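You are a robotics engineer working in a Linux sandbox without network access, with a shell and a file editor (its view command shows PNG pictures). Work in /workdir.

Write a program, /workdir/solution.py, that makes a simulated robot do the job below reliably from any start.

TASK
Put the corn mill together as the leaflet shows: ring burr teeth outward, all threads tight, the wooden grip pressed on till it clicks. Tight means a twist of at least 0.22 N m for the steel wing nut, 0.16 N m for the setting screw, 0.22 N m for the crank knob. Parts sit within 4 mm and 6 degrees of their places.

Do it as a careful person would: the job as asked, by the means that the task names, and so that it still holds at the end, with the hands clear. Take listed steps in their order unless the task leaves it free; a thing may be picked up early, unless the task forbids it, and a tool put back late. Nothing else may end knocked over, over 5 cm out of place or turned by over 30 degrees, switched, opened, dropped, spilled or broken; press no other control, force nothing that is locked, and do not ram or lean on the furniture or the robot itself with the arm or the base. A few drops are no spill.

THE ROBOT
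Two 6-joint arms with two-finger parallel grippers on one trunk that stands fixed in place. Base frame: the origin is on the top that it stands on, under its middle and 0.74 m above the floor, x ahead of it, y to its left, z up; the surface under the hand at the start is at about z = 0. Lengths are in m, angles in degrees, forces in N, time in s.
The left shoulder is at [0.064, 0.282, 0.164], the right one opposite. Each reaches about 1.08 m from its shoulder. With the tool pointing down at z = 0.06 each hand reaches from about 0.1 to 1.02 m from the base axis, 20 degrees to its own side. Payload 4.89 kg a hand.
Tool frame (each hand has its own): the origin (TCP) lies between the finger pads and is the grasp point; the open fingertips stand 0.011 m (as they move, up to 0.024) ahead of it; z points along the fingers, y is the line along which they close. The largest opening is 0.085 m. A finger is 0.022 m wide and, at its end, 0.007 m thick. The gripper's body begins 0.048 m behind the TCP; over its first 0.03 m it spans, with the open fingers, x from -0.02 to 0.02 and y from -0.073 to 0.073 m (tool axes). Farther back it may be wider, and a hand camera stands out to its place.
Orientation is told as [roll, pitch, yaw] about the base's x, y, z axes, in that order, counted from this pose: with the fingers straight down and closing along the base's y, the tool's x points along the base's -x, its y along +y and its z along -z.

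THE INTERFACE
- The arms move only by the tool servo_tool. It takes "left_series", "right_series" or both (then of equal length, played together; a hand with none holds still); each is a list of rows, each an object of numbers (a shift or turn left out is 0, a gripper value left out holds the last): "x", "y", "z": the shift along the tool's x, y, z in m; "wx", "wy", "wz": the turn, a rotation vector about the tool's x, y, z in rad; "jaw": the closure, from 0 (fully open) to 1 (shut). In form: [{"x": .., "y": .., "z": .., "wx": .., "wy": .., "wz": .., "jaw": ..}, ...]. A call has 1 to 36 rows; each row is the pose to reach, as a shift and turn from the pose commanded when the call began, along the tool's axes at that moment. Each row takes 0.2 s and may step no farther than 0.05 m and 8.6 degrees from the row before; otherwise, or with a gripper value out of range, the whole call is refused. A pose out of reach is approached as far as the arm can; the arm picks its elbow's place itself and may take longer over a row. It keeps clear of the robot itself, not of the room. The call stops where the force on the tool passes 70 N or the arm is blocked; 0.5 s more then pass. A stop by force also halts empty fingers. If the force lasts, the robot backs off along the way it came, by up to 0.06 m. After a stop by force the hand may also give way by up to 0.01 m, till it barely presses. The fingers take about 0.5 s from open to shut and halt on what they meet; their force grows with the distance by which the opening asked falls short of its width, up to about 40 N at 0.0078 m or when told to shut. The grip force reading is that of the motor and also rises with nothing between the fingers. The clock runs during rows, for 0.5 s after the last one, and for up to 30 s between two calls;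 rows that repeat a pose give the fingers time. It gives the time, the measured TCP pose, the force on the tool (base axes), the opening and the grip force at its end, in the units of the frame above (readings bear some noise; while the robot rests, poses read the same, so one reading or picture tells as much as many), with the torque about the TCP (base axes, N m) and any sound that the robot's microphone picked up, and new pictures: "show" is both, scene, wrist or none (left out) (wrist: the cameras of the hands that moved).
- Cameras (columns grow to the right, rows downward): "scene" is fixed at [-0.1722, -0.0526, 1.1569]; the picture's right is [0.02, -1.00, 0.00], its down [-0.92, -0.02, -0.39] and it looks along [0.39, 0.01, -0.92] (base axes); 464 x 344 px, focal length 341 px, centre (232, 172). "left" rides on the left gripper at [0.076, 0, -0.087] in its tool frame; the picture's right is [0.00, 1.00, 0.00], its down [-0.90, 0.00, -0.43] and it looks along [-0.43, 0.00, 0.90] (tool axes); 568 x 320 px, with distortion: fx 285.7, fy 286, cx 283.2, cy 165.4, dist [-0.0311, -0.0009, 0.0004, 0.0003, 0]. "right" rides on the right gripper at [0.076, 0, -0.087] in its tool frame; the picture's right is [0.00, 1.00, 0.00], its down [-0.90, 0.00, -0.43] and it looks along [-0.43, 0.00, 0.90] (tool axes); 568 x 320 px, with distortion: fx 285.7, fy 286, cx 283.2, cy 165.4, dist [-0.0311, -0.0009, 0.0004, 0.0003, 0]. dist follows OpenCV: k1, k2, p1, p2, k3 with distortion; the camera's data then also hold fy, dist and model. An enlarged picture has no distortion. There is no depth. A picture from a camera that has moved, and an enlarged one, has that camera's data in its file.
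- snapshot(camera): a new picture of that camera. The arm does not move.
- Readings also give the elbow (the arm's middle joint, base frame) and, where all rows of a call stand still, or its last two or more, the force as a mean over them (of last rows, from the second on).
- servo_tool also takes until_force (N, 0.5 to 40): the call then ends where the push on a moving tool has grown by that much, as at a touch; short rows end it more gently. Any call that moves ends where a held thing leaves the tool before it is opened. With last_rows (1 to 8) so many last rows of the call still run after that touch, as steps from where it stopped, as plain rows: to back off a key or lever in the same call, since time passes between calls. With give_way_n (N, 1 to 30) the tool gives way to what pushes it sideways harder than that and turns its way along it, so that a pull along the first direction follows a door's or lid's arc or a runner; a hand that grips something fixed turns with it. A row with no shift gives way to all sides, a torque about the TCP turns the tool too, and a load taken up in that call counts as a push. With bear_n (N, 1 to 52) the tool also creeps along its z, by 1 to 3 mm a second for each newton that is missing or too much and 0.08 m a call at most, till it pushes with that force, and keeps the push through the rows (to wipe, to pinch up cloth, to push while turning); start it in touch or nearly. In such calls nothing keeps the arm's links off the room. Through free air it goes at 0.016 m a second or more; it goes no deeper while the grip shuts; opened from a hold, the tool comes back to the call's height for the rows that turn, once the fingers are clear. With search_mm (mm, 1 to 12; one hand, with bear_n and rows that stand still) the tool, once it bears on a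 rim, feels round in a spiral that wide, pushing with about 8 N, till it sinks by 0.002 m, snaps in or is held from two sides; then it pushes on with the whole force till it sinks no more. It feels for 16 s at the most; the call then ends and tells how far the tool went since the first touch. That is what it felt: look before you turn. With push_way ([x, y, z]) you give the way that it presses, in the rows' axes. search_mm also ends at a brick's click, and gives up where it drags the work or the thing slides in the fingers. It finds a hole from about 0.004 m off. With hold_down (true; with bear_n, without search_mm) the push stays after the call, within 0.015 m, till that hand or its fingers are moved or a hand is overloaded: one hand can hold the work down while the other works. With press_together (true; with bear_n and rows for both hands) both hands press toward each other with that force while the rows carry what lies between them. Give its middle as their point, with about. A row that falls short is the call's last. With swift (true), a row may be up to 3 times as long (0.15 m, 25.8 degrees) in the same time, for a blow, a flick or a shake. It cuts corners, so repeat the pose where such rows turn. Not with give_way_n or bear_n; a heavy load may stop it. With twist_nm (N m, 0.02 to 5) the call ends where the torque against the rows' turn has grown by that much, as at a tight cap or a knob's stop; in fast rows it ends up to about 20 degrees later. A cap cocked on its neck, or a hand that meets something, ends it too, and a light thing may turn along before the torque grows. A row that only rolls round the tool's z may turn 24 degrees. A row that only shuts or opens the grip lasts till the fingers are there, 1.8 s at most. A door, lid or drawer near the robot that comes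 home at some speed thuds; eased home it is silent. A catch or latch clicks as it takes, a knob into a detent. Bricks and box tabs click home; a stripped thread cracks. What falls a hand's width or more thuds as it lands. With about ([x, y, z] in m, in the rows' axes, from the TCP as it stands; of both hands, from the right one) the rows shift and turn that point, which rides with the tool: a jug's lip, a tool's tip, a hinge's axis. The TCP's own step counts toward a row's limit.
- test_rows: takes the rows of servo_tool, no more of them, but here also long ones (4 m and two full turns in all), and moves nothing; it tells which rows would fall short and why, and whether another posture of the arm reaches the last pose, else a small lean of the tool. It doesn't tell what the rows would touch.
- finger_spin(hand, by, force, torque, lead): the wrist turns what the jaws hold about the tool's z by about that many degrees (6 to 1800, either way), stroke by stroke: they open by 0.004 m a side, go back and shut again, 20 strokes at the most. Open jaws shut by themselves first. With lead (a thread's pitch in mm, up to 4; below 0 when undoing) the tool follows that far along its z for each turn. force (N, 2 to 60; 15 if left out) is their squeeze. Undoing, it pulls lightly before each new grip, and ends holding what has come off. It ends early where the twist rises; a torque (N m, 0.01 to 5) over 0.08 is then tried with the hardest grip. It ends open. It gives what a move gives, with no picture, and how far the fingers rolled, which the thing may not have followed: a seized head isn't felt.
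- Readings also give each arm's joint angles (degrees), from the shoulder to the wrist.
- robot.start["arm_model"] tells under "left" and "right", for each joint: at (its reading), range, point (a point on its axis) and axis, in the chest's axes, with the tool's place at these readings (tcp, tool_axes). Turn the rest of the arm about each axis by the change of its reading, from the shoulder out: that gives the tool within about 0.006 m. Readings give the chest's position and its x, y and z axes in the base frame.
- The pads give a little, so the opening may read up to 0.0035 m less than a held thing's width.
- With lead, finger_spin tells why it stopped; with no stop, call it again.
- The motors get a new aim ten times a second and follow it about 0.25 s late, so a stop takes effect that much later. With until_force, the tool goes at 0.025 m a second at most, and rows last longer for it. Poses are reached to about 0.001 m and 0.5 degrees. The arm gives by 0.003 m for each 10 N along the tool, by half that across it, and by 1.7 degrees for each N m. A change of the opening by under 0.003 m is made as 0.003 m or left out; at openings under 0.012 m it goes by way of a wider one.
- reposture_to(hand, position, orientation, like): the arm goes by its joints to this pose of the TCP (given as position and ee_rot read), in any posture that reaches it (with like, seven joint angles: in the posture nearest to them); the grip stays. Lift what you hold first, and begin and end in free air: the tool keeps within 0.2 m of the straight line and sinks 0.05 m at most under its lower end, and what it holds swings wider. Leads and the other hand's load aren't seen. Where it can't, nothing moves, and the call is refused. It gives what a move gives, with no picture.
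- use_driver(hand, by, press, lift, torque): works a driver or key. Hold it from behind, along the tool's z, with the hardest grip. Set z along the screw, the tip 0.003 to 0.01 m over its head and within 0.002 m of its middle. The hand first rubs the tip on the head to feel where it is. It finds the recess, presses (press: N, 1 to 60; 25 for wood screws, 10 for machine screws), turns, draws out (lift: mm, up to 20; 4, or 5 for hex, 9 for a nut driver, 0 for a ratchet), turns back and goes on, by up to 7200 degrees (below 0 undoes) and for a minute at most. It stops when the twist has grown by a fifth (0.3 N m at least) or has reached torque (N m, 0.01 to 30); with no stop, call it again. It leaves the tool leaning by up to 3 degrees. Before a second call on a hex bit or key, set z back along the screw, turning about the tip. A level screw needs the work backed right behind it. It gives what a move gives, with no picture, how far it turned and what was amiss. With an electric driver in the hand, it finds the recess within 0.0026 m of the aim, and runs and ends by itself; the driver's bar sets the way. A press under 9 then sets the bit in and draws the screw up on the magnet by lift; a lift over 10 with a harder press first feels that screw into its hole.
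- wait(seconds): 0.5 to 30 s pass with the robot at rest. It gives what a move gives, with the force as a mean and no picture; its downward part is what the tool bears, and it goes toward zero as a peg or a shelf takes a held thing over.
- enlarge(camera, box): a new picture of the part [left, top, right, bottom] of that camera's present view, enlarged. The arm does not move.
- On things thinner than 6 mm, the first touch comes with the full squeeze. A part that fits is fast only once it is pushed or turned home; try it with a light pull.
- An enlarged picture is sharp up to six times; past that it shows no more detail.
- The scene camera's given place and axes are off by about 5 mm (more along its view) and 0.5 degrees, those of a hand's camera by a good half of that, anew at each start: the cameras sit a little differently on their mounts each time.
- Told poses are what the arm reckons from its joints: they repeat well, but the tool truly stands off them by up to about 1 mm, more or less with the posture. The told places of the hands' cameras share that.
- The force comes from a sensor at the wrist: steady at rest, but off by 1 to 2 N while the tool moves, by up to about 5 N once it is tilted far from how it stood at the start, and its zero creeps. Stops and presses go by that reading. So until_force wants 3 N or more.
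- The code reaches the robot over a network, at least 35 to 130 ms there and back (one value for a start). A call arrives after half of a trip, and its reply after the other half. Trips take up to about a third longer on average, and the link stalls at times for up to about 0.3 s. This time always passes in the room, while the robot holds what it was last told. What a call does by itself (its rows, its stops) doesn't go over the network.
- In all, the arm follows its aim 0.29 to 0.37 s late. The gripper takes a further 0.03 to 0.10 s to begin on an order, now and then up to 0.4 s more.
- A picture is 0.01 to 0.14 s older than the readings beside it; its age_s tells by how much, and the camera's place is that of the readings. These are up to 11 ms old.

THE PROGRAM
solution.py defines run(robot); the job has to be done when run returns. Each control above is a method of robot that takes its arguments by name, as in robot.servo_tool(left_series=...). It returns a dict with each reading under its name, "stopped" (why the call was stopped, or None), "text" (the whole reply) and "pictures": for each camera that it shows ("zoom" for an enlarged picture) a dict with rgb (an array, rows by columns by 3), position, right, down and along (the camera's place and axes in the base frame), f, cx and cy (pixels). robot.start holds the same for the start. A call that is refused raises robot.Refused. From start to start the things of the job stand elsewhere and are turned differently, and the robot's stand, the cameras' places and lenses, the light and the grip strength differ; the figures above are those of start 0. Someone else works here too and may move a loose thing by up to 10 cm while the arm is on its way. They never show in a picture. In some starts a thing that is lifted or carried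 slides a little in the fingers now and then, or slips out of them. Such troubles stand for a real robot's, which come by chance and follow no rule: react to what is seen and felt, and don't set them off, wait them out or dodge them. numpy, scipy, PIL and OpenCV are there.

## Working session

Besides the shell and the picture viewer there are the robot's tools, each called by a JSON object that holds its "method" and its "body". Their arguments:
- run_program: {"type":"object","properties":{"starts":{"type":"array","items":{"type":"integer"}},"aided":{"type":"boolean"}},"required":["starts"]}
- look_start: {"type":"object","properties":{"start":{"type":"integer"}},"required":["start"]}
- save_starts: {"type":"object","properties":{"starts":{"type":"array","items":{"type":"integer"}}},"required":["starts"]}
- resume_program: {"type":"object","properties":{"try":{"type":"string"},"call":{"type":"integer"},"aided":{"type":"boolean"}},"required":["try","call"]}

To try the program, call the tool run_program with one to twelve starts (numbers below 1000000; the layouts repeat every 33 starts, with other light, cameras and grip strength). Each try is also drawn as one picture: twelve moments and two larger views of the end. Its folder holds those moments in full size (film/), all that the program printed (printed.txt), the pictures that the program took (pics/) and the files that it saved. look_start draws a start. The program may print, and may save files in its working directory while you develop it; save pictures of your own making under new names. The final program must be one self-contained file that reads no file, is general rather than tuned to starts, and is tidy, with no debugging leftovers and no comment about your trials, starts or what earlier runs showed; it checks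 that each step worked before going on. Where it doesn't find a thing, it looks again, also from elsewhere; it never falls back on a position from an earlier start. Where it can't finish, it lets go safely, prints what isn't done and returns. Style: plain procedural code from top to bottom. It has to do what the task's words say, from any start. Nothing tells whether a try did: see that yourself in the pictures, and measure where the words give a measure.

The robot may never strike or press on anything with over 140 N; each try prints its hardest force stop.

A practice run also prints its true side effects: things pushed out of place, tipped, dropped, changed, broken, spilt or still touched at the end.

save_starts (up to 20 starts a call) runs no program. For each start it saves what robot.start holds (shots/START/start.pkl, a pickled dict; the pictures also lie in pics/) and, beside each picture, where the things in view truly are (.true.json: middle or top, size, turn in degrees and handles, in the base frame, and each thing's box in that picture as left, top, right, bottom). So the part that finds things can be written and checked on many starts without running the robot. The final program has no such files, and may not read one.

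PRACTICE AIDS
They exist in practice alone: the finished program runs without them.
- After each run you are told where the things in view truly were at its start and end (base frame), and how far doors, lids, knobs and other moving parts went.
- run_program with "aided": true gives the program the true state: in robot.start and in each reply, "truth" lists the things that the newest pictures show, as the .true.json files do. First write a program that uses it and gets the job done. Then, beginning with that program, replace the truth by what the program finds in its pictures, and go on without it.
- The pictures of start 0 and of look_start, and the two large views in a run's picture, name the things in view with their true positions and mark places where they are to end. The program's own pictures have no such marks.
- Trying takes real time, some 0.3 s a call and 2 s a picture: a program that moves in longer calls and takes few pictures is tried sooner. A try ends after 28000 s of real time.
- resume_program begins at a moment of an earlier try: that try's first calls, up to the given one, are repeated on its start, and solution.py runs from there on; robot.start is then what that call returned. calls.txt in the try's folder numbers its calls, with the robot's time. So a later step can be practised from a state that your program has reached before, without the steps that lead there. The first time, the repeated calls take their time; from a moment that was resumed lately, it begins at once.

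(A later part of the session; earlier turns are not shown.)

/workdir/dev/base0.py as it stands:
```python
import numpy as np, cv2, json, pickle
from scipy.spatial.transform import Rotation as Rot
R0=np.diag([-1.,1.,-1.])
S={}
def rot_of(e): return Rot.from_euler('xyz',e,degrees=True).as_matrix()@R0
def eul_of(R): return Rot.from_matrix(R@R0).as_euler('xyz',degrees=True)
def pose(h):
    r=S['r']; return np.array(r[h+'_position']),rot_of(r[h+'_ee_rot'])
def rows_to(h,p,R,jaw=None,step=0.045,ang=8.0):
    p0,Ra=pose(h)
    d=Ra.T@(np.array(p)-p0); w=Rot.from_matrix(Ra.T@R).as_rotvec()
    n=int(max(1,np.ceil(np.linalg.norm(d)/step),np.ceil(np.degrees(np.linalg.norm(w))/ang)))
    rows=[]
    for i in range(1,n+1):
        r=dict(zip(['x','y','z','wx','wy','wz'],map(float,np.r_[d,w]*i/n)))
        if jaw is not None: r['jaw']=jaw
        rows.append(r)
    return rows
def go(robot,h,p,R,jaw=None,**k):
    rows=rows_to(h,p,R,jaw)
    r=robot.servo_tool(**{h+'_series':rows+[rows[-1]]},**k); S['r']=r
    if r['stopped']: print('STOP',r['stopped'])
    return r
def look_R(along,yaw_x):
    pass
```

View /workdir/m0.png

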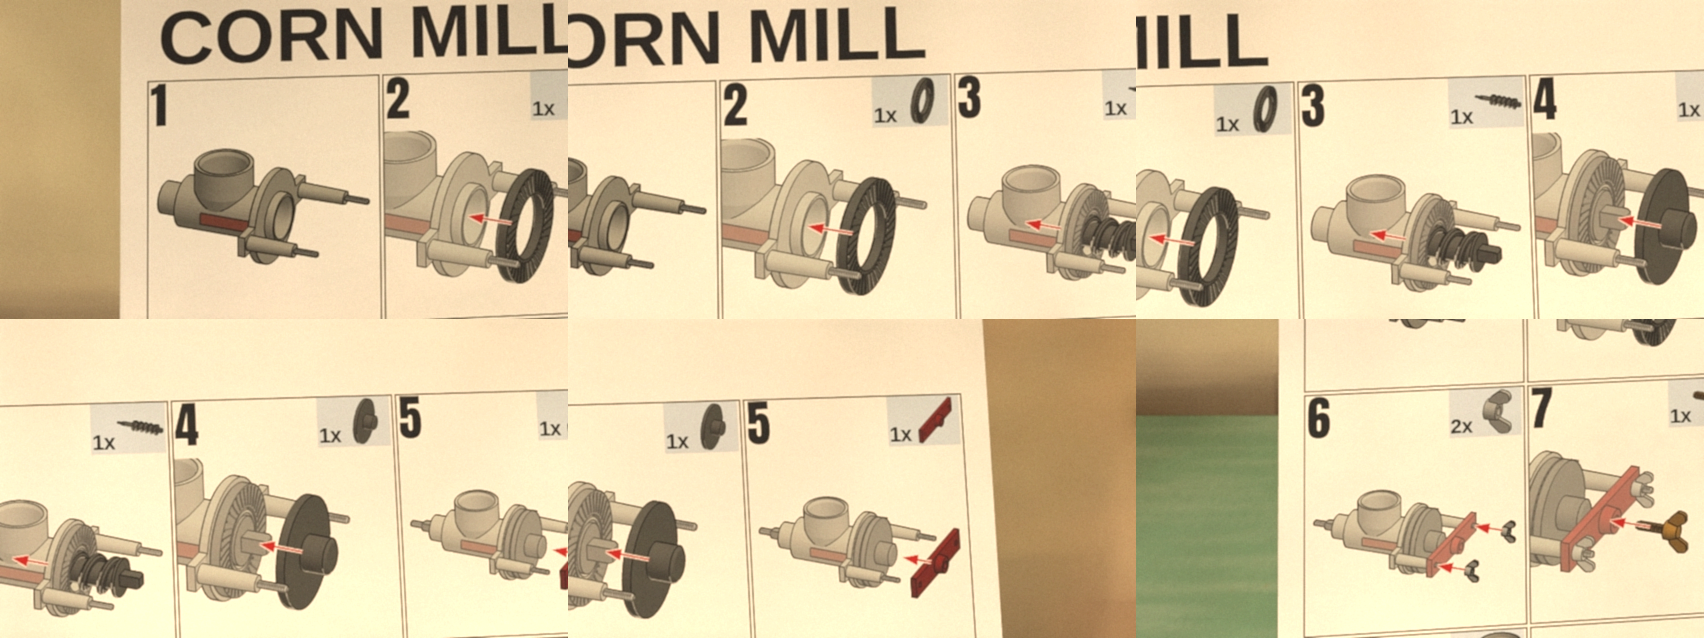

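View /workdir/m1.png

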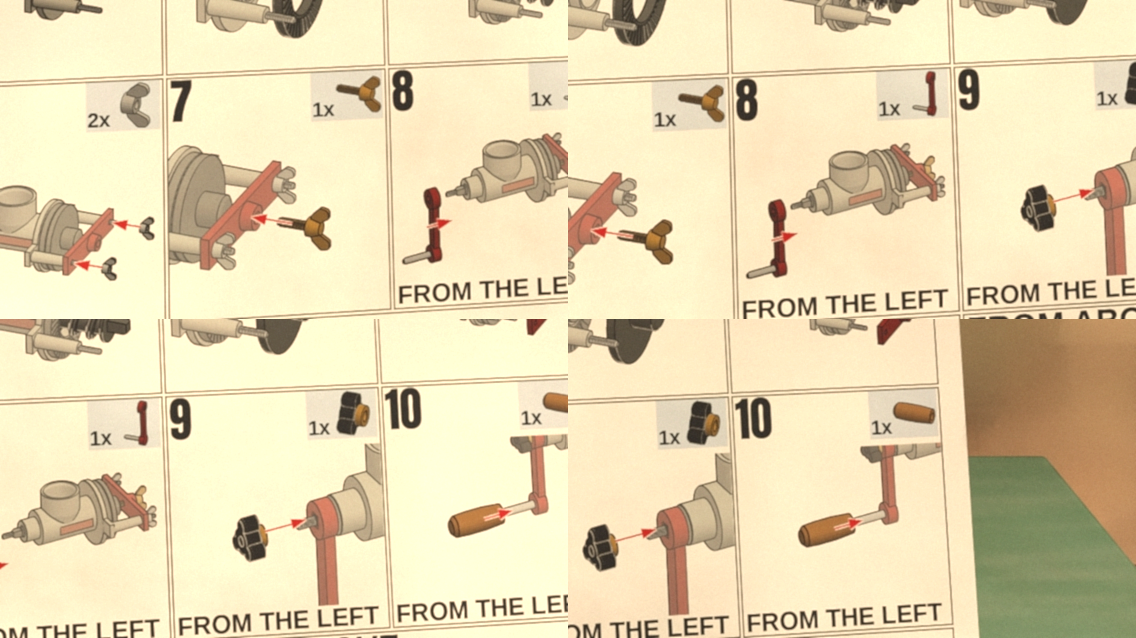

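```bash
cd /workdir; cat >> dev/base0.py <<'E'
def px(c,P):
    d=np.array(P)-c['position']; z=d@c['along']
    return c['cx']+c['f']*(d@c['right'])/z, c['cy']+c['f']*(d@c['down'])/z, z
def zoom(robot,h,c,P,half):
    x,y,z=px(c,P); hh=c['f']*half/z; w=hh*568/320
    box=[int(max(0,x-w)),int(max(0,y-hh)),int(min(568,x+w)),int(min(320,y+hh))]
    return robot.enlarge(camera=h,box=box)
CAM=np.array([0.076,0,-0.087]); ALONG=np.array([-0.431,0,0.902])
def view(robot,h,P,e,dist,halves=(0.06,)):
    R=rot_of(e)
    a=R@np.array([-0.30,0,0.954])
    cam=np.array(P)-a*dist
    go(robot,h,cam-R@CAM,R)
    r=robot.snapshot(camera=h)
    for hf in halves: zoom(robot,h,r['pictures'][h],P,hf)
    return r
E
cat dev/base0.py > solution.py; cat >> solution.py <<'E'
def run(robot):
    S['r']=robot.start
    r=go(robot,'right',[0.50,-0.144,0.27],rot_of([0,-25,0]))
    c=robot.snapshot(camera='right')['pictures']['right']
    for b in ([370,60,470,150],[240,65,390,155],[110,70,260,160]): robot.enlarge(camera='right',box=b)
    T={t['name']:t for t in robot.start['truth']}
    print(T)
    for n in ['mill auger','mill yoke','ring burr','setting screw']:
        r=view(robot,'right',T[n]['centre'],[0,17.5,0],0.25,(0.06 if n!='setting screw' else 0.03,))
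    r=view(robot,'right',[0.373,-0.296,0.018],[0,17.5,0],0.25,(0.04,))
    r=view(robot,'right',[0.36,0.08,0.15],[0,17.5,0],0.35,(0.1,))
    print(r['truth'])
    r=view(robot,'right',[0.36,0.08,0.15],[0,-30,90],0.35,(0.1,))
    print(r['truth'])
    r=view(robot,'right',[0.36,0.08,0.15],[0,-50,90],0.35,(0.1,))
    print(S['r']['text'])
    go(robot,'right',[0.4,-0.3,0.35],rot_of([0,0,0]))
    r=view(robot,'left',[0.36,0.08,0.15],[0,-50,-90],0.35,(0.1,))
    print(S['r']['text'])
    print(r['truth'])
    go(robot,'left',[0.4,0.3,0.35],rot_of([0,0,0]))
    r=view(robot,'left',[0.36,0.08,0.15],[0,-30,0],0.35,(0.12,))
    print(S['r']['text'])
E
```

```text
(no output)
```

{"method": "run_program", "body": {"starts": [0], "aided": true}}

```text
start 0: the program ran to its end; ended at 33 s after 37 calls; force stops 0; side effects: none; picture: runs/004_start0/film.png
truly, at the start (base frame, m): ring burr middle [0.256, -0.049, 0.005], turned 62.0 degrees; mill auger middle [0.503, -0.059, 0.02], turned -3.0 degrees; hub burr middle [0.09, -0.17, 0.015], turned 20.0 degrees; mill yoke middle [0.395, -0.14, 0.01], turned 33.0 degrees; corn mill crank middle [0.211, 0.255, 0.03], turned 57.0 degrees; corn hopper middle [0.529, 0.355, 0.045], turned 99.0 degrees; setting screw middle [0.376, -0.384, 0.009], turned -38.0 degrees; crank knob middle [0.445, 0.133, 0.01], turned -18.0 degrees; leaflet middle [0.689, -0.144, 0.133], turned -86.0 degrees
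truly, at the end (base frame, m): ring burr middle [0.256, -0.049, 0.005], turned 62.0 degrees; mill auger middle [0.503, -0.059, 0.02], turned -3.0 degrees; hub burr middle [0.09, -0.17, 0.015], turned 20.0 degrees; mill yoke middle [0.395, -0.14, 0.01], turned 33.0 degrees; corn mill crank middle [0.211, 0.255, 0.03], turned 57.0 degrees; corn hopper middle [0.529, 0.355, 0.045], turned 99.0 degrees; setting screw middle [0.376, -0.384, 0.009], turned -38.0 degrees; crank knob middle [0.445, 0.133, 0.01], turned -18.0 degrees; crank grip middle [0.305, 0.485, 0.015], turned 172.0 degrees; screw block middle [0.373, -0.296, 0.018], turned -89.0 degrees; leaflet middle [0.689, -0.144, 0.133], turned -86.0 degrees
s: [[1.0, 0.0, 0.0], [0.0, 1.0, 0.0], [0.0, 0.0, 1.0]]
[{'name': 'ring burr', 'centre': [0.256, -0.049, 0.005], 'size': [0.092, 0.092, 0.009], 'yaw': 62.0, 'tilt': 0, 'foot_top_z': [0.0, 0.009]}, {'name': 'mill auger', 'centre': [0.503, -0.059, 0.02], 'size': [0.041, 0.041, 0.189], 'yaw': -3.0, 'tilt': 90, 'foot_top_z': [-0.003, 0.043]}, {'name': 'hub burr', 'centre': [0.09, -0.17, 0.015], 'size': [0.092, 0.092, 0.029], 'yaw': 20.0, 'tilt': 0, 'foot_top_z': [0.0, 0.029]}, {'name': 'mill yoke', 'centre': [0.395, -0.14, 0.01], 'size': [0.028, 0.148, 0.019], 'yaw': 33.0, 'tilt': 0, 'foot_top_z': [0.0, 0.019]}, {'name': 'corn mill crank', 'centre': [0.211, 0.255, 0.03], 'size': [0.125, 0.032, 0.06], 'yaw': 57.0, 'tilt': 0, 'foot_top_z': [0.0, 0.06]}, {'name': 'corn hopper', 'centre': [0.529, 0.355, 0.045], 'size': [0.12, 0.12, 0.09], 'yaw': 99.0, 'tilt': 0, 'foot_top_z': [0.0, 0.09]}, {'name': 'steel wing nut', 'centre': [0.232, 0.05, 0.009], 'size': [0.034, 0.015, 0.018], 'yaw': 72.0, 'tilt': 0, 'foot_top_z': [0.0, 0.018]}, {'name': 'steel wing nut', 'centre': [0.178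, 0.132, 0.009], 'size': [0.034, 0.015, 0.018], 'yaw': 166.0, 'tilt': 0, 'foot_top_z': [0.0, 0.018]}, {'name': 'setting screw', 'centre': [0.376, -0.384, 0.009], 'size': [0.04, 0.017, 0.048], 'yaw': -38.0, 'tilt': 90, 'foot_top_z': [0.0, 0.017]}, {'name': 'crank knob', 'centre': [0.445, 0.133, 0.01], 'size': [0.033, 0.036, 0.02], 'yaw': -18.0, 'tilt': 0, 'foot_top_z': [0.0, 0.02]}, {'name': 'screw block', 'centre': [0.373, -0.296, 0.018], 'size': [0.06, 0.06, 0.036], 'yaw': -89.0, 'tilt': 0, 'foot_top_z': [0.0, 0.036]}, {'name': 'leaflet', 'centre': [0.689, -0.144, 0.133], 'size': [0.42, 0.193, 0.265], 'yaw': -86.0, 'tilt': 0, 'foot_top_z': [0.0, 0.265]}]
time_s: 32.5
left_position: [0.2098, 0.0805, 0.35]
left_ee_rot: [-0.1, -30.2, 0.0]
left_force: [-0.7, 1.6, 0.7]
left_moment: [-0.19, -0.04, -0.12]
left_grip_width: 0.0851
left_finger_force: 0.1
left_joint angles: [62.1, -24.4, 0.0, 117.1, 108.1, 116.4, 58.5]
left_elbow: [-0.0281, 0.572, 0.5509]
right_position: [0.3995, -0.2999, 0.3501]
right_ee_rot: [-0.3, -0.2, 0.3]
right_force: [0.3, 0.6, 0.6]
right_moment: [-0.07, 0.05, -0.01]
right_grip_width: 0.0851
right_finger_force: 0.2
right_joint angles: [-2.1, -21.7, 0.0, 106.9, 85.5, 90.3, -2.4]
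right_elbow: [-0.0971, -0.4071, 0.5592]
left joints allow a turn about the tool's z of: [230.0, -110.0]
chest position: [0.0001, 0.0001, 0.1642]
chest axes: [[1.0, 0.0, 0.0], [0.0, 1.0, 0.0], [0.0, 0.0, 1.0]]
```

```bash
cd /workdir; cat > mont.py <<'E'
import cv2,numpy as np,sys,glob
# mont.py out cols [rot] files...
out=sys.argv[1]; cols=int(sys.argv[2]); fs=sys.argv[3:]
rot=False; gain=1.0; sc=1.0
while fs and fs[0].startswith('-'):
    if fs[0]=='-r': rot=True
    elif fs[0].startswith('-g'): gain=float(fs[0][2:])
    elif fs[0].startswith('-s'): sc=float(fs[0][2:])
    fs=fs[1:]
ims=[]
for f in fs:
    i=cv2.imread(f)
    if rot: i=cv2.rotate(i,cv2.ROTATE_180)
    if gain!=1: i=np.clip(255*(i/255.)**(1/gain),0,255).astype(np.uint8)
    if sc!=1: i=cv2.resize(i,None,fx=sc,fy=sc,interpolation=cv2.INTER_AREA if sc<1 else cv2.INTER_CUBIC)
    cv2.putText(i,f.split('/')[-1][:-4],(3,14),0,0.5,(0,255,255),1)
    ims.append(i)
H=max(i.shape[0] for i in ims); W=max(i.shape[1] for i in ims)
rows=(len(ims)+cols-1)//cols
g=np.zeros((rows*H,cols*W,3),np.uint8)
for k,i in enumerate(ims): g[k//cols*H:k//cols*H+i.shape[0],k%cols*W:k%cols*W+i.shape[1]]=i
cv2.imwrite(out,g)
E
cd runs/004_start0/pics; ls *zoom.png | tr '\n' ' '; F=($(ls *zoom.png)); python3 ../../../mont.py ../../../m0.png 3 -r -g1.4 ${F[@]:0:9}; python3 ../../../mont.py ../../../m1.png 2 -r -g1.4 -s1.3 ${F[@]:9}
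```

```text
003_zoom.png 004_zoom.png 005_zoom.png 008_zoom.png 012_zoom.png 015_zoom.png 018_zoom.png 022_zoom.png 025_zoom.png 029_zoom.png 032_zoom.png 037_zoom.png 042_zoom.png 
```

View /workdir/m0.png

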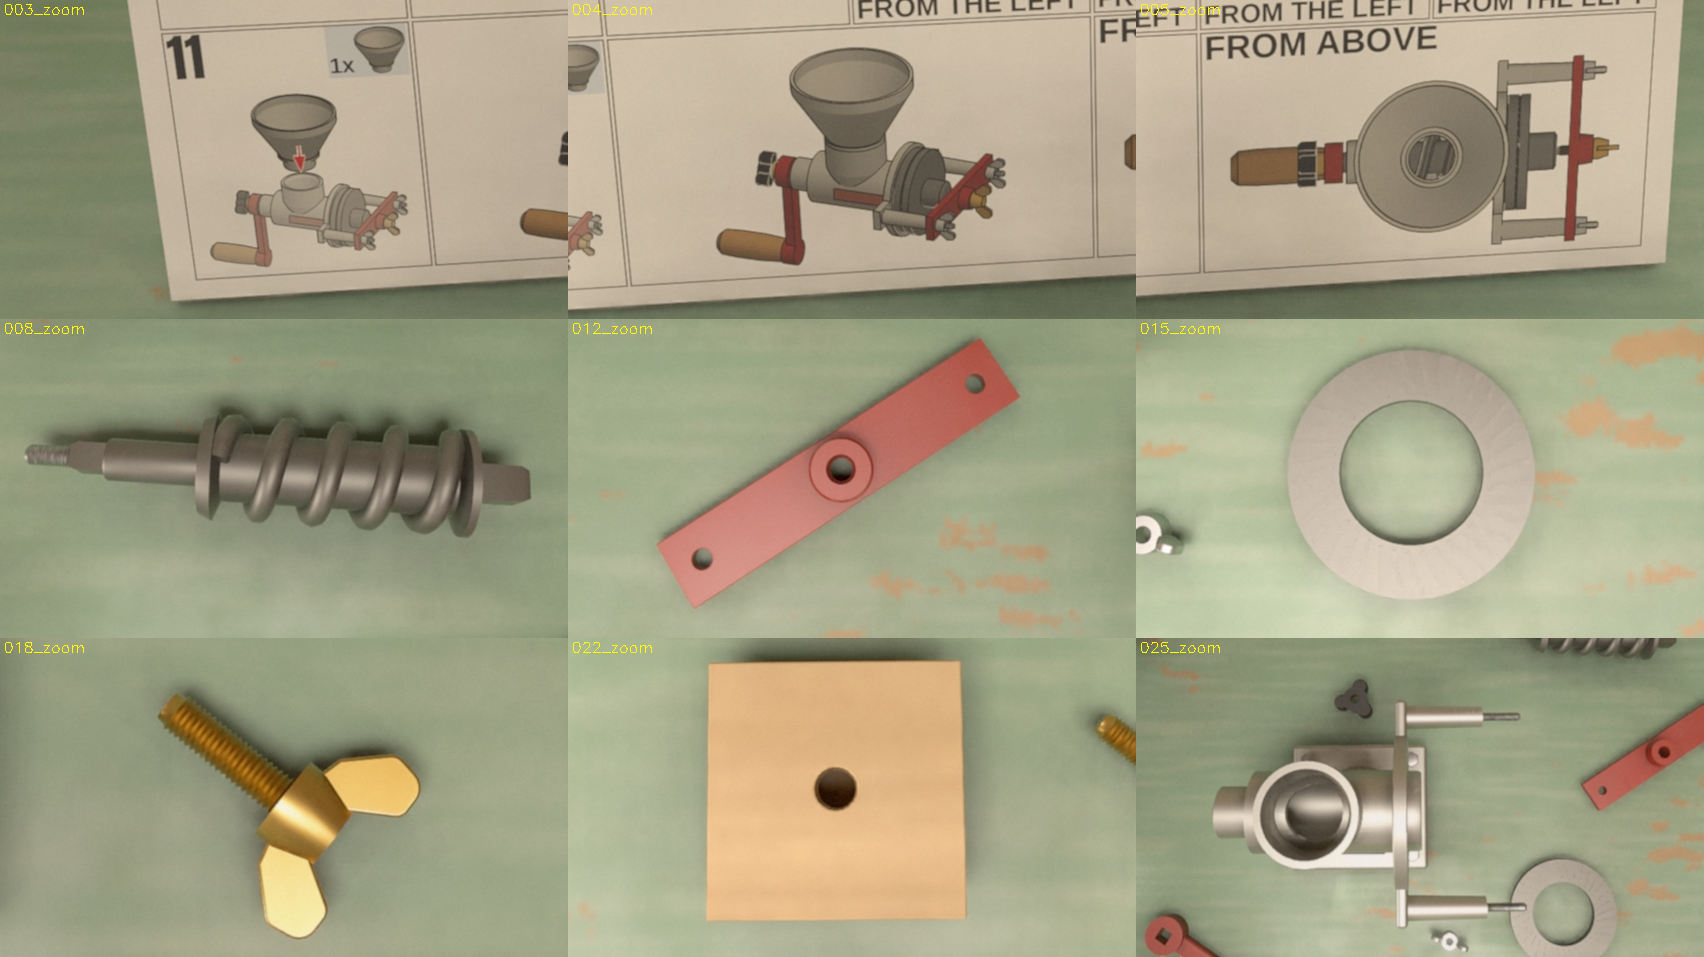

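View /workdir/m1.png

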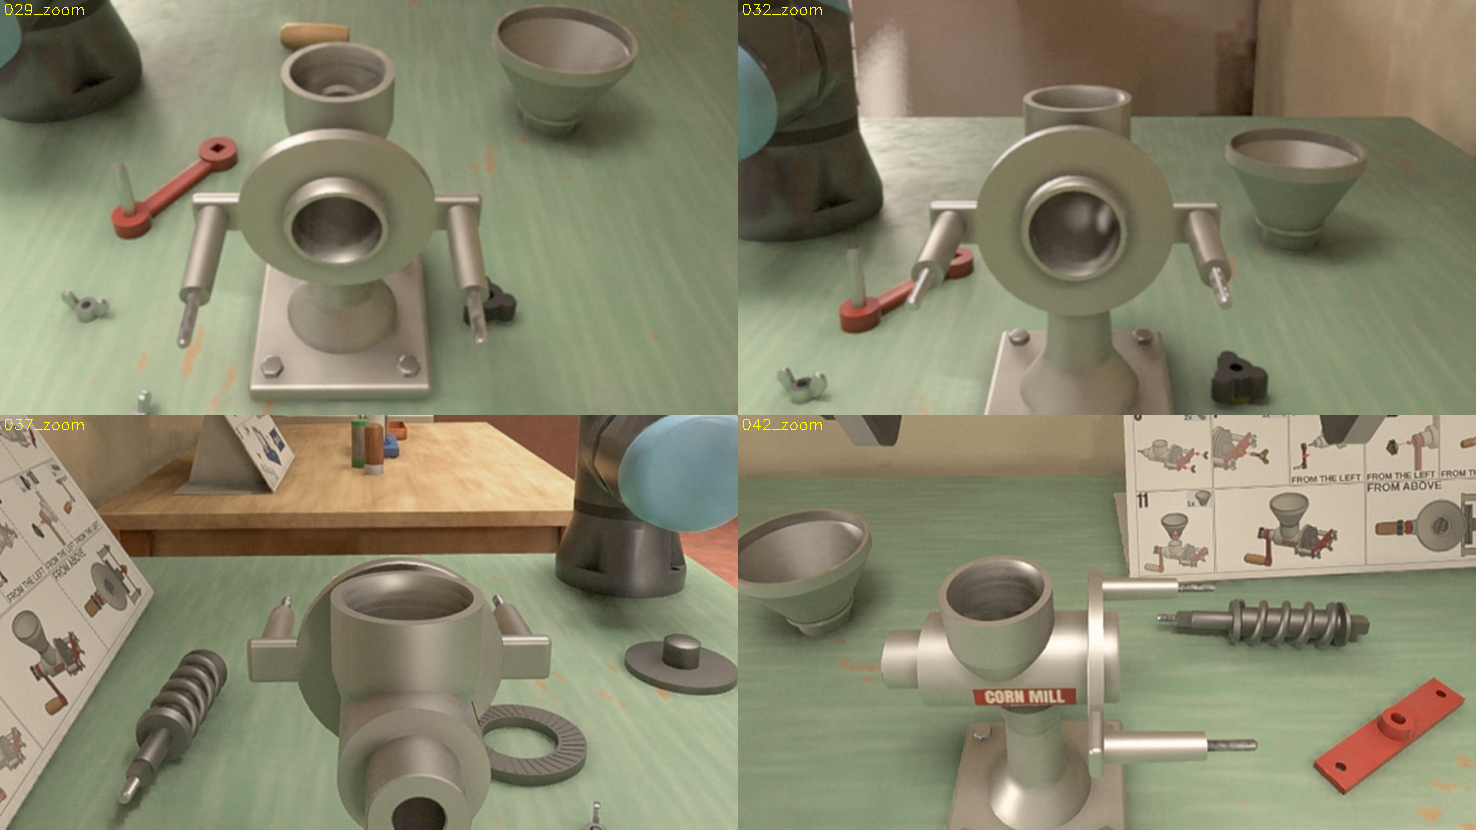

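{"method": "save_starts", "body": {"starts": [33,34,35,36,37,38,39,40,41,42,43,44,45,46,47,48,49,50,51,52]}}

```text
shots/33: start.pkl, pics/000_scene.true.json, pics/000_right.true.json, pics/000_left.true.json
shots/34: start.pkl, pics/000_scene.true.json, pics/000_right.true.json, pics/000_left.true.json
shots/35: start.pkl, pics/000_scene.true.json, pics/000_right.true.json, pics/000_left.true.json
shots/36: start.pkl, pics/000_scene.true.json, pics/000_right.true.json, pics/000_left.true.json
shots/37: start.pkl, pics/000_scene.true.json, pics/000_right.true.json, pics/000_left.true.json
shots/38: start.pkl, pics/000_scene.true.json, pics/000_right.true.json, pics/000_left.true.json
shots/39: start.pkl, pics/000_scene.true.json, pics/000_right.true.json, pics/000_left.true.json
shots/40: start.pkl, pics/000_scene.true.json, pics/000_right.true.json, pics/000_left.true.json
shots/41: start.pkl, pics/000_scene.true.json, pics/000_right.true.json, pics/000_left.true.json
shots/42: start.pkl, pics/000_scene.true.json, pics/000_right.true.json, pics/000_left.true.json
shots/43: start.pkl, pics/000_scene.true.json, pics/000_right.true.json, pics/000_left.true.json
shots/44: start.pkl, pics/000_scene.true.json, pics/000_right.true.json, pics/000_left.true.json
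shots/45: start.pkl, pics/000_scene.true.json, pics/000_right.true.json, pics/000_left.true.json
shots/46: start.pkl, pics/000_scene.true.json, pics/000_right.true.json, pics/000_left.true.json
shots/47: start.pkl, pics/000_scene.true.json, pics/000_right.true.json, pics/000_left.true.json
shots/48: start.pkl, pics/000_scene.true.json, pics/000_right.true.json, pics/000_left.true.json
shots/49: start.pkl, pics/000_scene.true.json, pics/000_right.true.json, pics/000_left.true.json
shots/50: start.pkl, pics/000_scene.true.json, pics/000_right.true.json, pics/000_left.true.json
shots/51: start.pkl, pics/000_scene.true.json, pics/000_right.true.json, pics/000_left.true.json
shots/52: start.pkl, pics/000_scene.true.json, pics/000_right.true.json, pics/000_left.true.json
```

```bash
cd /workdir; python3 - <<'E'
import pickle,json,numpy as np,glob,collections
np.set_printoptions(precision=3,suppress=True,linewidth=200)
allp=collections.defaultdict(list)
for s in list(range(20)):
    d=pickle.load(open(f'shots/{s}/start.pkl','rb'))
    am=d['arm_model']
    print(s,d['chest position'],d['left_position'],d['left_ee_rot'],d['right_position'],d['right_ee_rot'],am['left']['point'][0],am['right']['point'][0],[ (round(d['pictures'][c]['f']),d['pictures'][c]['rgb'].shape[:2]) for c in ('left','right','scene')],d['pictures']['scene']['position'])
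    th={}
    for c in ['scene','left','right']:
        for t in json.load(open(f'shots/{s}/pics/000_{c}.true.json'))['things']:
            th[(t['name'],tuple(t['centre']))]=t
    for t in th.values(): allp[t['name']].append(t['centre']+[t['yaw'],t['tilt']]+t['size'])
for n,v in allp.items():
    v=np.array(v); print(n,len(v),v.min(0),v.max(0))
E
python3 mont.py m0.png 4 -s0.9 shots/{9,10,11,12,13,14,15,16,17,18,19,33}/pics/000_scene.png
```

```text
0 [0.0001, 0.0001, 0.1642] [0.5747, 0.299, 0.3891] [0.0, 0.0, -0.1] [0.4697, -0.0687, 0.4388] [0.0, 0.0, -0.1] [0.06, 0.42, 0.0] [0.06, -0.42, 0.0] [(286, (320, 568)), (286, (320, 568)), (341, (344, 464))] [-0.172 -0.053  1.157]
1 [-0.0, 0.0001, 0.1638] [0.4468, 0.1609, 0.4264] [0.0, 0.0, -0.1] [0.5896, -0.3709, 0.3682] [0.0, 0.0, 0.0] [0.06, 0.42, 0.0] [0.06, -0.42, 0.0] [(286, (320, 568)), (286, (320, 568)), (331, (344, 464))] [0.066 0.223 1.121]
2 [-0.0001, -0.0, 0.1641] [0.53, 0.1837, 0.3728] [0.0, 0.0, 0.0] [0.4308, -0.1985, 0.4727] [0.2, -0.1, 0.0] [0.06, 0.42, 0.0] [0.06, -0.42, 0.0] [(286, (320, 568)), (286, (320, 568)), (456, (344, 464))] [-0.065 -0.15   1.189]
3 [-0.0001, -0.0001, 0.164] [0.4626, 0.3172, 0.4681] [0.0, 0.0, 0.0] [0.4738, -0.0283, 0.4318] [0.0, 0.0, 0.1] [0.06, 0.42, 0.0] [0.06, -0.42, 0.0] [(286, (320, 568)), (286, (320, 568)), (473, (344, 464))] [-0.1   -0.977  0.971]
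4 [-0.0002, 0.0002, 0.1642] [0.4638, 0.316, 0.4414] [0.0, 0.0, 0.1] [0.4584, -0.1223, 0.3809] [0.0, 0.0, 0.0] [0.06, 0.42, 0.0] [0.06, -0.42, 0.0] [(286, (320, 568)), (286, (320, 568)), (356, (344, 464))] [-0.151 -0.124  1.178]
5 [-0.0001, 0.0, 0.1639] [0.4944, 0.265, 0.4246] [0.0, 0.0, 0.0] [0.5382, -0.158, 0.3707] [0.0, 0.0, 0.0] [0.06, 0.42, 0.0] [0.06, -0.42, 0.0] [(286, (320, 568)), (286, (320, 568)), (424, (344, 464))] [-0.042  0.238  1.193]
6 [-0.0001, -0.0001, 0.1641] [0.3725, 0.1106, 0.4624] [0.0, 0.0, 0.0] [0.508, -0.2378, 0.3942] [0.0, 0.0, 0.0] [0.06, 0.42, 0.0] [0.06, -0.42, 0.0] [(286, (320, 568)), (286, (320, 568)), (383, (344, 464))] [0.005 0.141 1.179]
7 [-0.0002, -0.0002, 0.1639] [0.5248, 0.1978, 0.4061] [0.0, 0.0, -0.1] [0.4311, -0.2008, 0.4463] [0.3, 0.2, 0.0] [0.06, 0.42, 0.0] [0.06, -0.42, 0.0] [(286, (320, 568)), (286, (320, 568)), (401, (344, 464))] [-0.095  0.041  1.194]
8 [0.0, 0.0001, 0.164] [0.3814, -0.0699, 0.4114] [0.0, 0.2, 0.1] [0.5147, -0.5602, 0.3827] [0.0, 0.0, 0.0] [0.06, 0.42, 0.0] [0.06, -0.42, 0.0] [(286, (320, 568)), (286, (320, 568)), (473, (344, 464))] [-0.325 -0.029  1.53 ]
9 [-0.0001, 0.0001, 0.164] [0.4515, 0.1477, 0.402] [0.0, -0.1, -0.1] [0.4956, -0.2629, 0.3814] [0.0, 0.1, 0.0] [0.06, 0.42, 0.0] [0.06, -0.42, 0.0] [(286, (320, 568)), (286, (320, 568)), (408, (344, 464))] [0.051 0.042 1.172]
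10 [-0.0001, 0.0001, 0.164] [0.4548, 0.3284, 0.3874] [0.0, 0.2, 0.1] [0.3771, -0.0908, 0.4471] [0.0, 0.1, 0.0] [0.06, 0.42, 0.0] [0.06, -0.42, 0.0] [(286, (320, 568)), (286, (320, 568)), (473, (344, 464))] [-0.021  0.224  1.164]
11 [0.0003, -0.0001, 0.164] [0.4706, 0.0586, 0.4639] [0.0, 0.1, 0.0] [0.4988, -0.1695, 0.2717] [0.0, 0.0, 0.0] [0.06, 0.42, 0.0] [0.06, -0.42, 0.0] [(286, (320, 568)), (286, (320, 568)), (374, (344, 464))] [0.268 0.274 1.22 ]
12 [0.0001, -0.0002, 0.1642] [0.3805, 0.075, 0.4285] [0.0, 0.0, 0.0] [0.4724, -0.3901, 0.3783] [0.0, 0.0, 0.0] [0.06, 0.42, 0.0] [0.06, -0.42, 0.0] [(286, (320, 568)), (286, (320, 568)), (427, (344, 464))] [-0.012 -0.011  1.191]
13 [0.0, 0.0001, 0.1641] [0.4723, 0.0476, 0.4258] [0.0, 0.0, 0.0] [0.4583, -0.3229, 0.3832] [-0.1, 0.0, -0.2] [0.06, 0.42, 0.0] [0.06, -0.42, 0.0] [(286, (320, 568)), (286, (320, 568)), (436, (344, 464))] [-0.071  0.056  1.234]
14 [0.0002, 0.0, 0.1639] [0.4951, 0.2647, 0.4095] [0.0, 0.0, 0.0] [0.4495, -0.1521, 0.4364] [0.0, 0.0, 0.0] [0.06, 0.42, 0.0] [0.06, -0.42, 0.0] [(286, (320, 568)), (286, (320, 568)), (333, (344, 464))] [-0.018 -0.071  1.176]
15 [0.0001, 0.0001, 0.1642] [0.4557, 0.3272, 0.4304] [0.0, 0.0, 0.0] [0.3784, -0.0861, 0.4255] [0.0, 0.0, 0.1] [0.06, 0.42, 0.0] [0.06, -0.42, 0.0] [(286, (320, 568)), (286, (320, 568)), (359, (344, 464))] [ 0.206 -0.973  0.511]
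16 [-0.0, 0.0, 0.1639] [0.4286, 0.5133, 0.3927] [0.0, 0.0, 0.0] [0.4745, -0.0109, 0.4258] [0.0, 0.0, 0.0] [0.06, 0.42, 0.0] [0.06, -0.42, 0.0] [(286, (320, 568)), (286, (320, 568)), (399, (344, 464))] [-0.048  0.258  1.214]
17 [0.0001, -0.0002, 0.164] [0.3761, 0.0976, 0.4433] [0.0, 0.0, 0.0] [0.4732, -0.3019, 0.3764] [0.0, -0.1, 0.0] [0.06, 0.42, 0.0] [0.06, -0.42, 0.0] [(286, (320, 568)), (286, (320, 568)), (406, (344, 464))] [0.03  0.121 1.22 ]
18 [-0.0001, -0.0001, 0.1641] [0.4062, 0.2459, 0.4688] [0.0, 0.0, 0.1] [0.4622, -0.1075, 0.3909] [0.1, 0.0, 0.1] [0.06, 0.42, 0.0] [0.06, -0.42, 0.0] [(286, (320, 568)), (286, (320, 568)), (402, (344, 464))] [0.061 0.061 1.216]
19 [0.0, -0.0001, 0.1639] [0.4313, 0.1978, 0.4518] [0.0, 0.1, 0.0] [0.4827, -0.2854, 0.4327] [0.0, 0.0, 0.0] [0.06, 0.42, 0.0] [0.06, -0.42, 0.0] [(286, (320, 568)), (286, (320, 568)), (421, (344, 464))] [-0.082 -0.045  1.218]
ring burr 19 [   0.072   -0.312    0.005 -177.       0.       0.092    0.092    0.009] [  0.494   0.262   0.005 151.      0.      0.092   0.092   0.009]
mill auger 20 [  -0.099   -0.38     0.02  -128.      90.       0.041    0.041    0.189] [ 0.513 -0.033  0.02  28.    90.     0.041  0.041  0.189]
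hub burr 20 [   0.063   -0.421    0.015 -176.       0.       0.092    0.092    0.029] [  0.319   0.279   0.015 178.      0.      0.092   0.092   0.029]
mill yoke 20 [   0.149   -0.426    0.01  -169.       0.       0.028    0.148    0.019] [  0.516   0.179   0.01  176.      0.      0.028   0.148   0.019]
corn mill crank 20 [   0.037   -0.32     0.03  -123.       0.       0.125    0.032    0.06 ] [  0.535   0.406   0.03  174.      0.      0.125   0.032   0.06 ]
corn hopper 20 [   0.122   -0.207    0.045 -169.       0.       0.12     0.12     0.09 ] [  0.53    0.424   0.045 167.      0.      0.12    0.12    0.09 ]
setting screw 20 [   0.054   -0.433    0.008 -152.       1.       0.04     0.017    0.048] [  0.453   0.146   0.032 176.     90.      0.04    0.017   0.048]
crank knob 20 [   0.128   -0.078    0.01  -157.       0.       0.033    0.036    0.02 ] [  0.484   0.439   0.01  161.      0.      0.033   0.036   0.02 ]
leaflet 16 [  0.608  -0.345   0.133 -95.      0.      0.42    0.193   0.265] [  0.705  -0.094   0.133 -83.      0.      0.42    0.193   0.265]
steel wing nut 26 [   0.135   -0.236    0.009 -178.       0.       0.034    0.015    0.018] [  0.553   0.222   0.009 179.      0.      0.034   0.015   0.018]
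crank grip 19 [   0.185   -0.24     0.015 -166.      90.       0.029    0.029    0.071] [  0.509   0.567   0.015 170.     90.      0.029   0.029   0.071]
screw block 10 [   0.32    -0.508    0.018 -108.       0.       0.06     0.06     0.036] [  0.437  -0.303   0.018 -69.      0.      0.06    0.06    0.036]
```

View /workdir/m0.png

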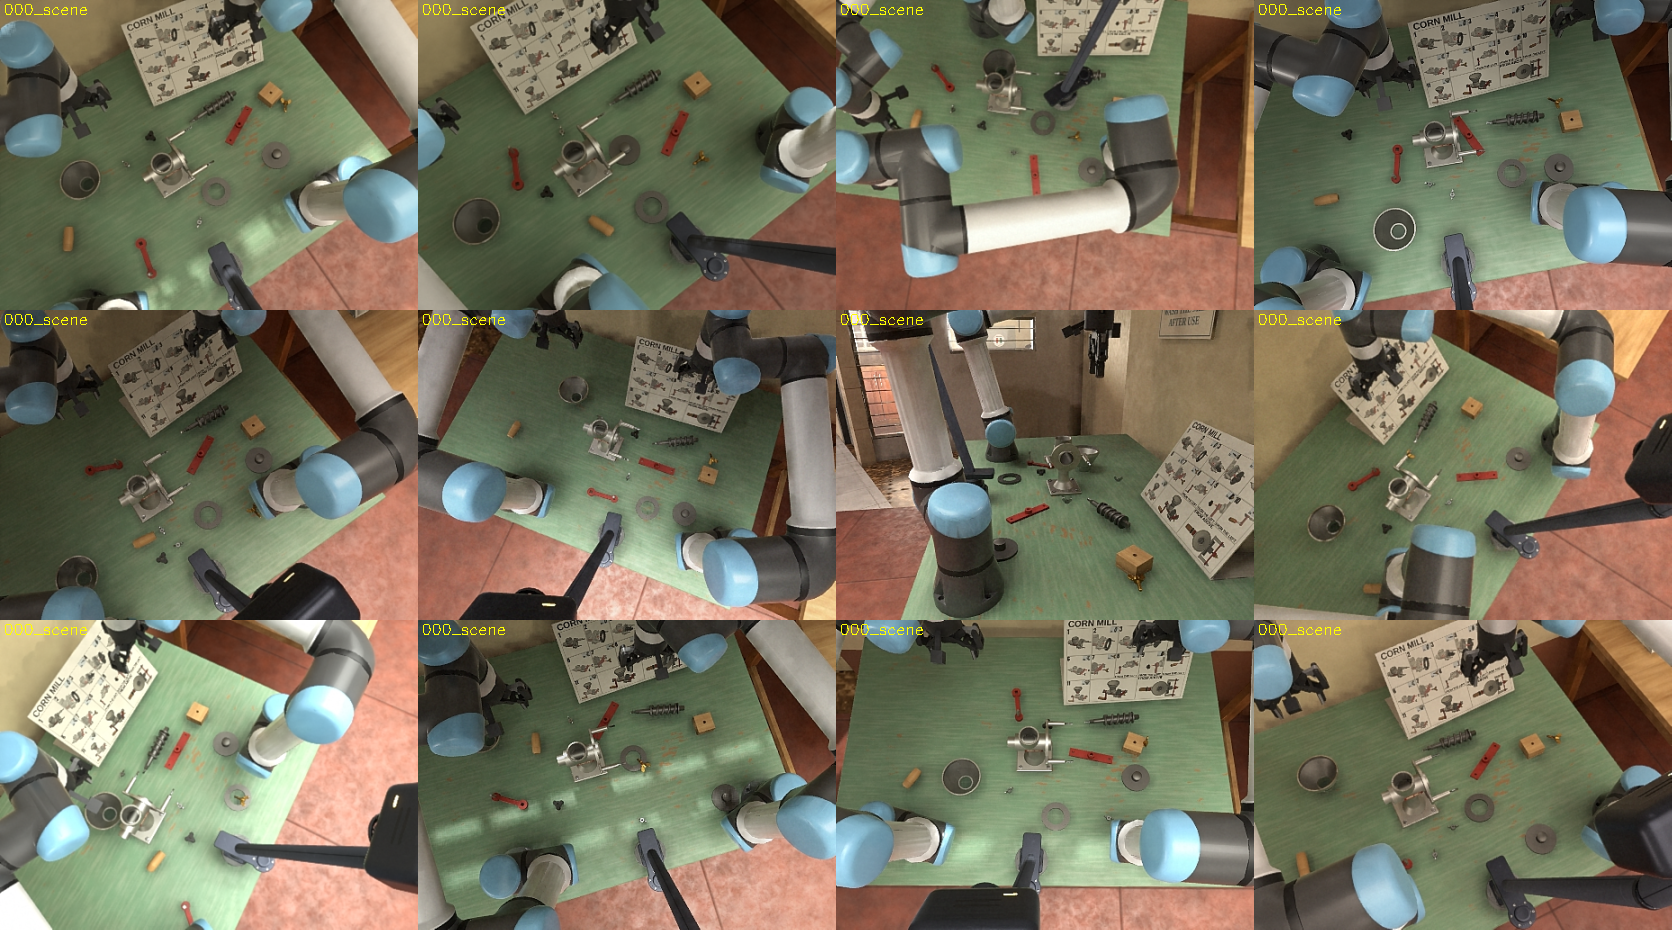

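```bash
cd /workdir; python3 - <<'E'
import pickle,json,numpy as np,glob,collections
short={'ring burr':'ring','mill auger':'auger','hub burr':'hub','mill yoke':'yoke','corn mill crank':'crank','corn hopper':'hop','setting screw':'screw','crank knob':'knob','leaflet':'leaf','steel wing nut':'nut','crank grip':'grip','screw block':'block'}
for s in range(20):
  for ss in (s,s+33):
    th={}
    for c in ['scene','left','right']:
        for t in json.load(open(f'shots/{ss}/pics/000_{c}.true.json'))['things']:
            th[(short[t['name']],tuple(t['centre']))]=t
    if ss==s or s in (0,11,17): print(ss,' '.join(f"{k[0]}({t['centre'][0]*1000:.0f},{t['centre'][1]*1000:.0f}{','+str(t['centre'][2]) if k[0]=='screw' and t['centre'][2]>0.01 else ''}|{t['yaw']:.0f}{'/'+str(t['tilt']) if k[0]=='screw' and t['tilt']!=90 else ''})" for k,t in sorted(th.items())))
E
```

```text
0 auger(503,-59|-3) crank(211,255|57) hop(529,355|99) hub(90,-170|20) knob(445,133|-18) leaf(689,-144|-86) ring(256,-49|62) screw(376,-384|-38) yoke(395,-140|33)
33 auger(503,-59|-3) crank(211,255|57) grip(305,485|172) hop(529,355|99) hub(90,-170|20) knob(445,133|-18) nut(178,132|166) nut(232,50|72) ring(256,-49|62) screw(376,-384|-38) yoke(395,-140|33)
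1 auger(504,-244|19) block(399,-408|-88) crank(117,204|-123) grip(353,183|-2) hop(530,305|65) hub(222,-421|-121) knob(375,261|-70) leaf(681,-186|-87) nut(553,108|37) ring(367,-130|148) screw(252,-167|-152) yoke(149,24|20)
2 auger(459,-174|-11) crank(146,75|174) grip(433,326|65) hop(305,235|109) hub(290,-263|178) knob(253,439|37) nut(322,-56|44) nut(336,-149|117) ring(494,26|-23) screw(189,-331|-64) yoke(222,-80|176)
3 auger(513,-73|-7) crank(505,191|46) grip(338,567|129) hop(331,287|53) hub(223,-246|-176) knob(217,115|-30) leaf(691,-114|-88) nut(220,175|3) nut(303,-8|-152) ring(126,-80|-63) screw(319,-129|-127) yoke(410,-124|-1)
4 auger(405,-104|28) crank(124,152|78) grip(416,252|-92) hop(446,398|90) hub(123,-131|-115) knob(362,204|99) leaf(667,-94|-95) nut(505,33|-104) nut(513,123|70) ring(255,262|-145) screw(351,-338|39) yoke(482,-329|-22)
5 auger(431,-220|7) block(346,-349|-91) crank(480,119|115) grip(397,462|87) hop(351,276|-99) hub(171,-299|-45) knob(233,234|-47) leaf(665,-254|-89) nut(520,-26|179) ring(196,-111|151) screw(352,-153|-89) yoke(338,-426|-81)
6 auger(428,-243|0) block(366,-427|-90) crank(450,282|-15) grip(318,373|-44) hop(416,160|167) hub(80,-257|40) knob(192,187|153) leaf(666,-218|-95) nut(461,39|126) ring(301,-164|-177) screw(247,-432|121) yoke(503,-145|-169)
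7 auger(503,-180|-1) crank(138,-40|58) grip(509,335|170) hop(446,202|50) hub(134,-283|-97) knob(153,106|7) leaf(668,-317|-91) nut(207,222|176) nut(241,-125|95) ring(372,-312|-176) screw(375,-147|0) yoke(505,74|-98)
8 auger(496,-380|24) block(406,-508|-83) crank(169,174|59) grip(224,-96|-60) hop(319,178|85) hub(63,-190|75) knob(347,375|63) leaf(705,-345|-91) nut(386,-219|139) ring(223,-243|-58) screw(318,-433|114) yoke(516,-103|105)
9 auger(482,-198|9) block(437,-393|-69) crank(134,202|-4) grip(290,391|152) hop(422,276|131) hub(244,-310|165) knob(484,31|-32) leaf(669,-234|-91) nut(159,10|-45) nut(433,143|30) ring(222,-81|151) screw(383,-425|58) yoke(390,-250|35)
10 auger(449,-187|-2) crank(467,238|153) grip(185,148|-166) hop(381,392|111) hub(319,-40|166) knob(350,208|-157) nut(478,68|-20) nut(531,54|-178) ring(140,6|30) screw(160,-188|-2) yoke(267,-189|26)
11 auger(-99,-33|-128) crank(328,-320|93) grip(492,-240|-145) hop(134,-207|121) hub(74,279|155) knob(306,-78|93) nut(362,-197|43) ring(118,37|-45) screw(54,146|-117) yoke(251,179|150)
44 auger(-99,-33|-128) crank(328,-320|93) grip(492,-240|-145) hop(134,-207|121) hub(74,279|155) knob(306,-78|93) nut(269,67|-41) nut(362,-197|43) ring(118,37|-45) screw(54,146|-117) yoke(251,179|150)
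12 auger(402,-268|-3) block(360,-442|-92) crank(333,134|-12) grip(261,362|-95) hop(122,159|-163) hub(220,-369|-62) knob(461,278|76) leaf(616,-201|-85) nut(248,42|-109) ring(232,-218|88) screw(444,-414|-37) yoke(381,-109|113)
13 auger(440,-288|-4) block(320,-407|-91) crank(489,86|67) grip(206,102|77) hop(210,311|71) hub(216,-355|0) knob(128,90|75) leaf(608,-301|-85) nut(135,25|-106) ring(160,-107|124) screw(81,-237|97) yoke(345,-205|27)
14 auger(419,-159|19) crank(137,72|87) grip(314,497|-16) hop(512,288|-141) hub(145,-254|-4) knob(418,5|-20) leaf(616,-134|-93) nut(453,170|-112) ring(132,-111|-143) screw(390,-319|-62) yoke(305,-109|-6)
15 auger(422,-131|28) crank(234,298|-25) grip(383,468|-156) hop(409,242|-147) hub(113,-281|-138) knob(236,205|34) nut(312,-33|-9) nut(524,131|165) ring(110,161|-145) screw(429,-423|176) yoke(185,-102|-53)
16 auger(495,-143|18) crank(508,166|75) grip(209,400|37) hop(456,353|-132) hub(136,-257|-33) knob(324,240|-3) leaf(669,-174|-84) screw(453,3|-16) yoke(209,-105|135)
17 auger(401,-187|2) block(331,-376|-91) crank(37,258|136) grip(220,146|75) hop(428,80|115) hub(193,-322|-147) knob(150,31|161) leaf(646,-259|-91) nut(467,-62|95) ring(72,-163|52) screw(61,-162,0.011|-92/72) yoke(335,-224|0)
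50 auger(401,-187|2) crank(37,258|136) grip(220,146|75) hop(428,80|115) hub(193,-322|-147) knob(150,31|161) leaf(646,-259|-91) nut(467,-62|95) ring(72,-163|52) screw(61,-162,0.011|-92/72) yoke(335,-224|0)
18 auger(459,-164|-11) block(369,-303|-90) crank(292,406|-122) grip(459,274|166) hop(512,424|107) hub(103,-299|-81) knob(237,253|47) leaf(675,-108|-86) nut(511,139|-160) ring(320,-36|-83) screw(290,-59,0.018|-61) yoke(477,20|46)
19 auger(493,-239|10) block(407,-314|-108) crank(535,91|11) grip(240,416|146) hop(236,235|-169) hub(294,-324|2) knob(466,-19|-3) leaf(667,-268|-83) nut(152,-236|-105) nut(222,91|128) ring(146,-66|-138) screw(406,-349,0.032|-10/1) yoke(361,-173|172)
```

```bash
cd /workdir; python3 mont.py m0.png 2 -s1.6 -g1.3 shots/11/pics/000_scene.png shots/44/pics/000_scene.png shots/19/pics/000_scene.png shots/52/pics/000_scene.png
```

```text
(no output)
```

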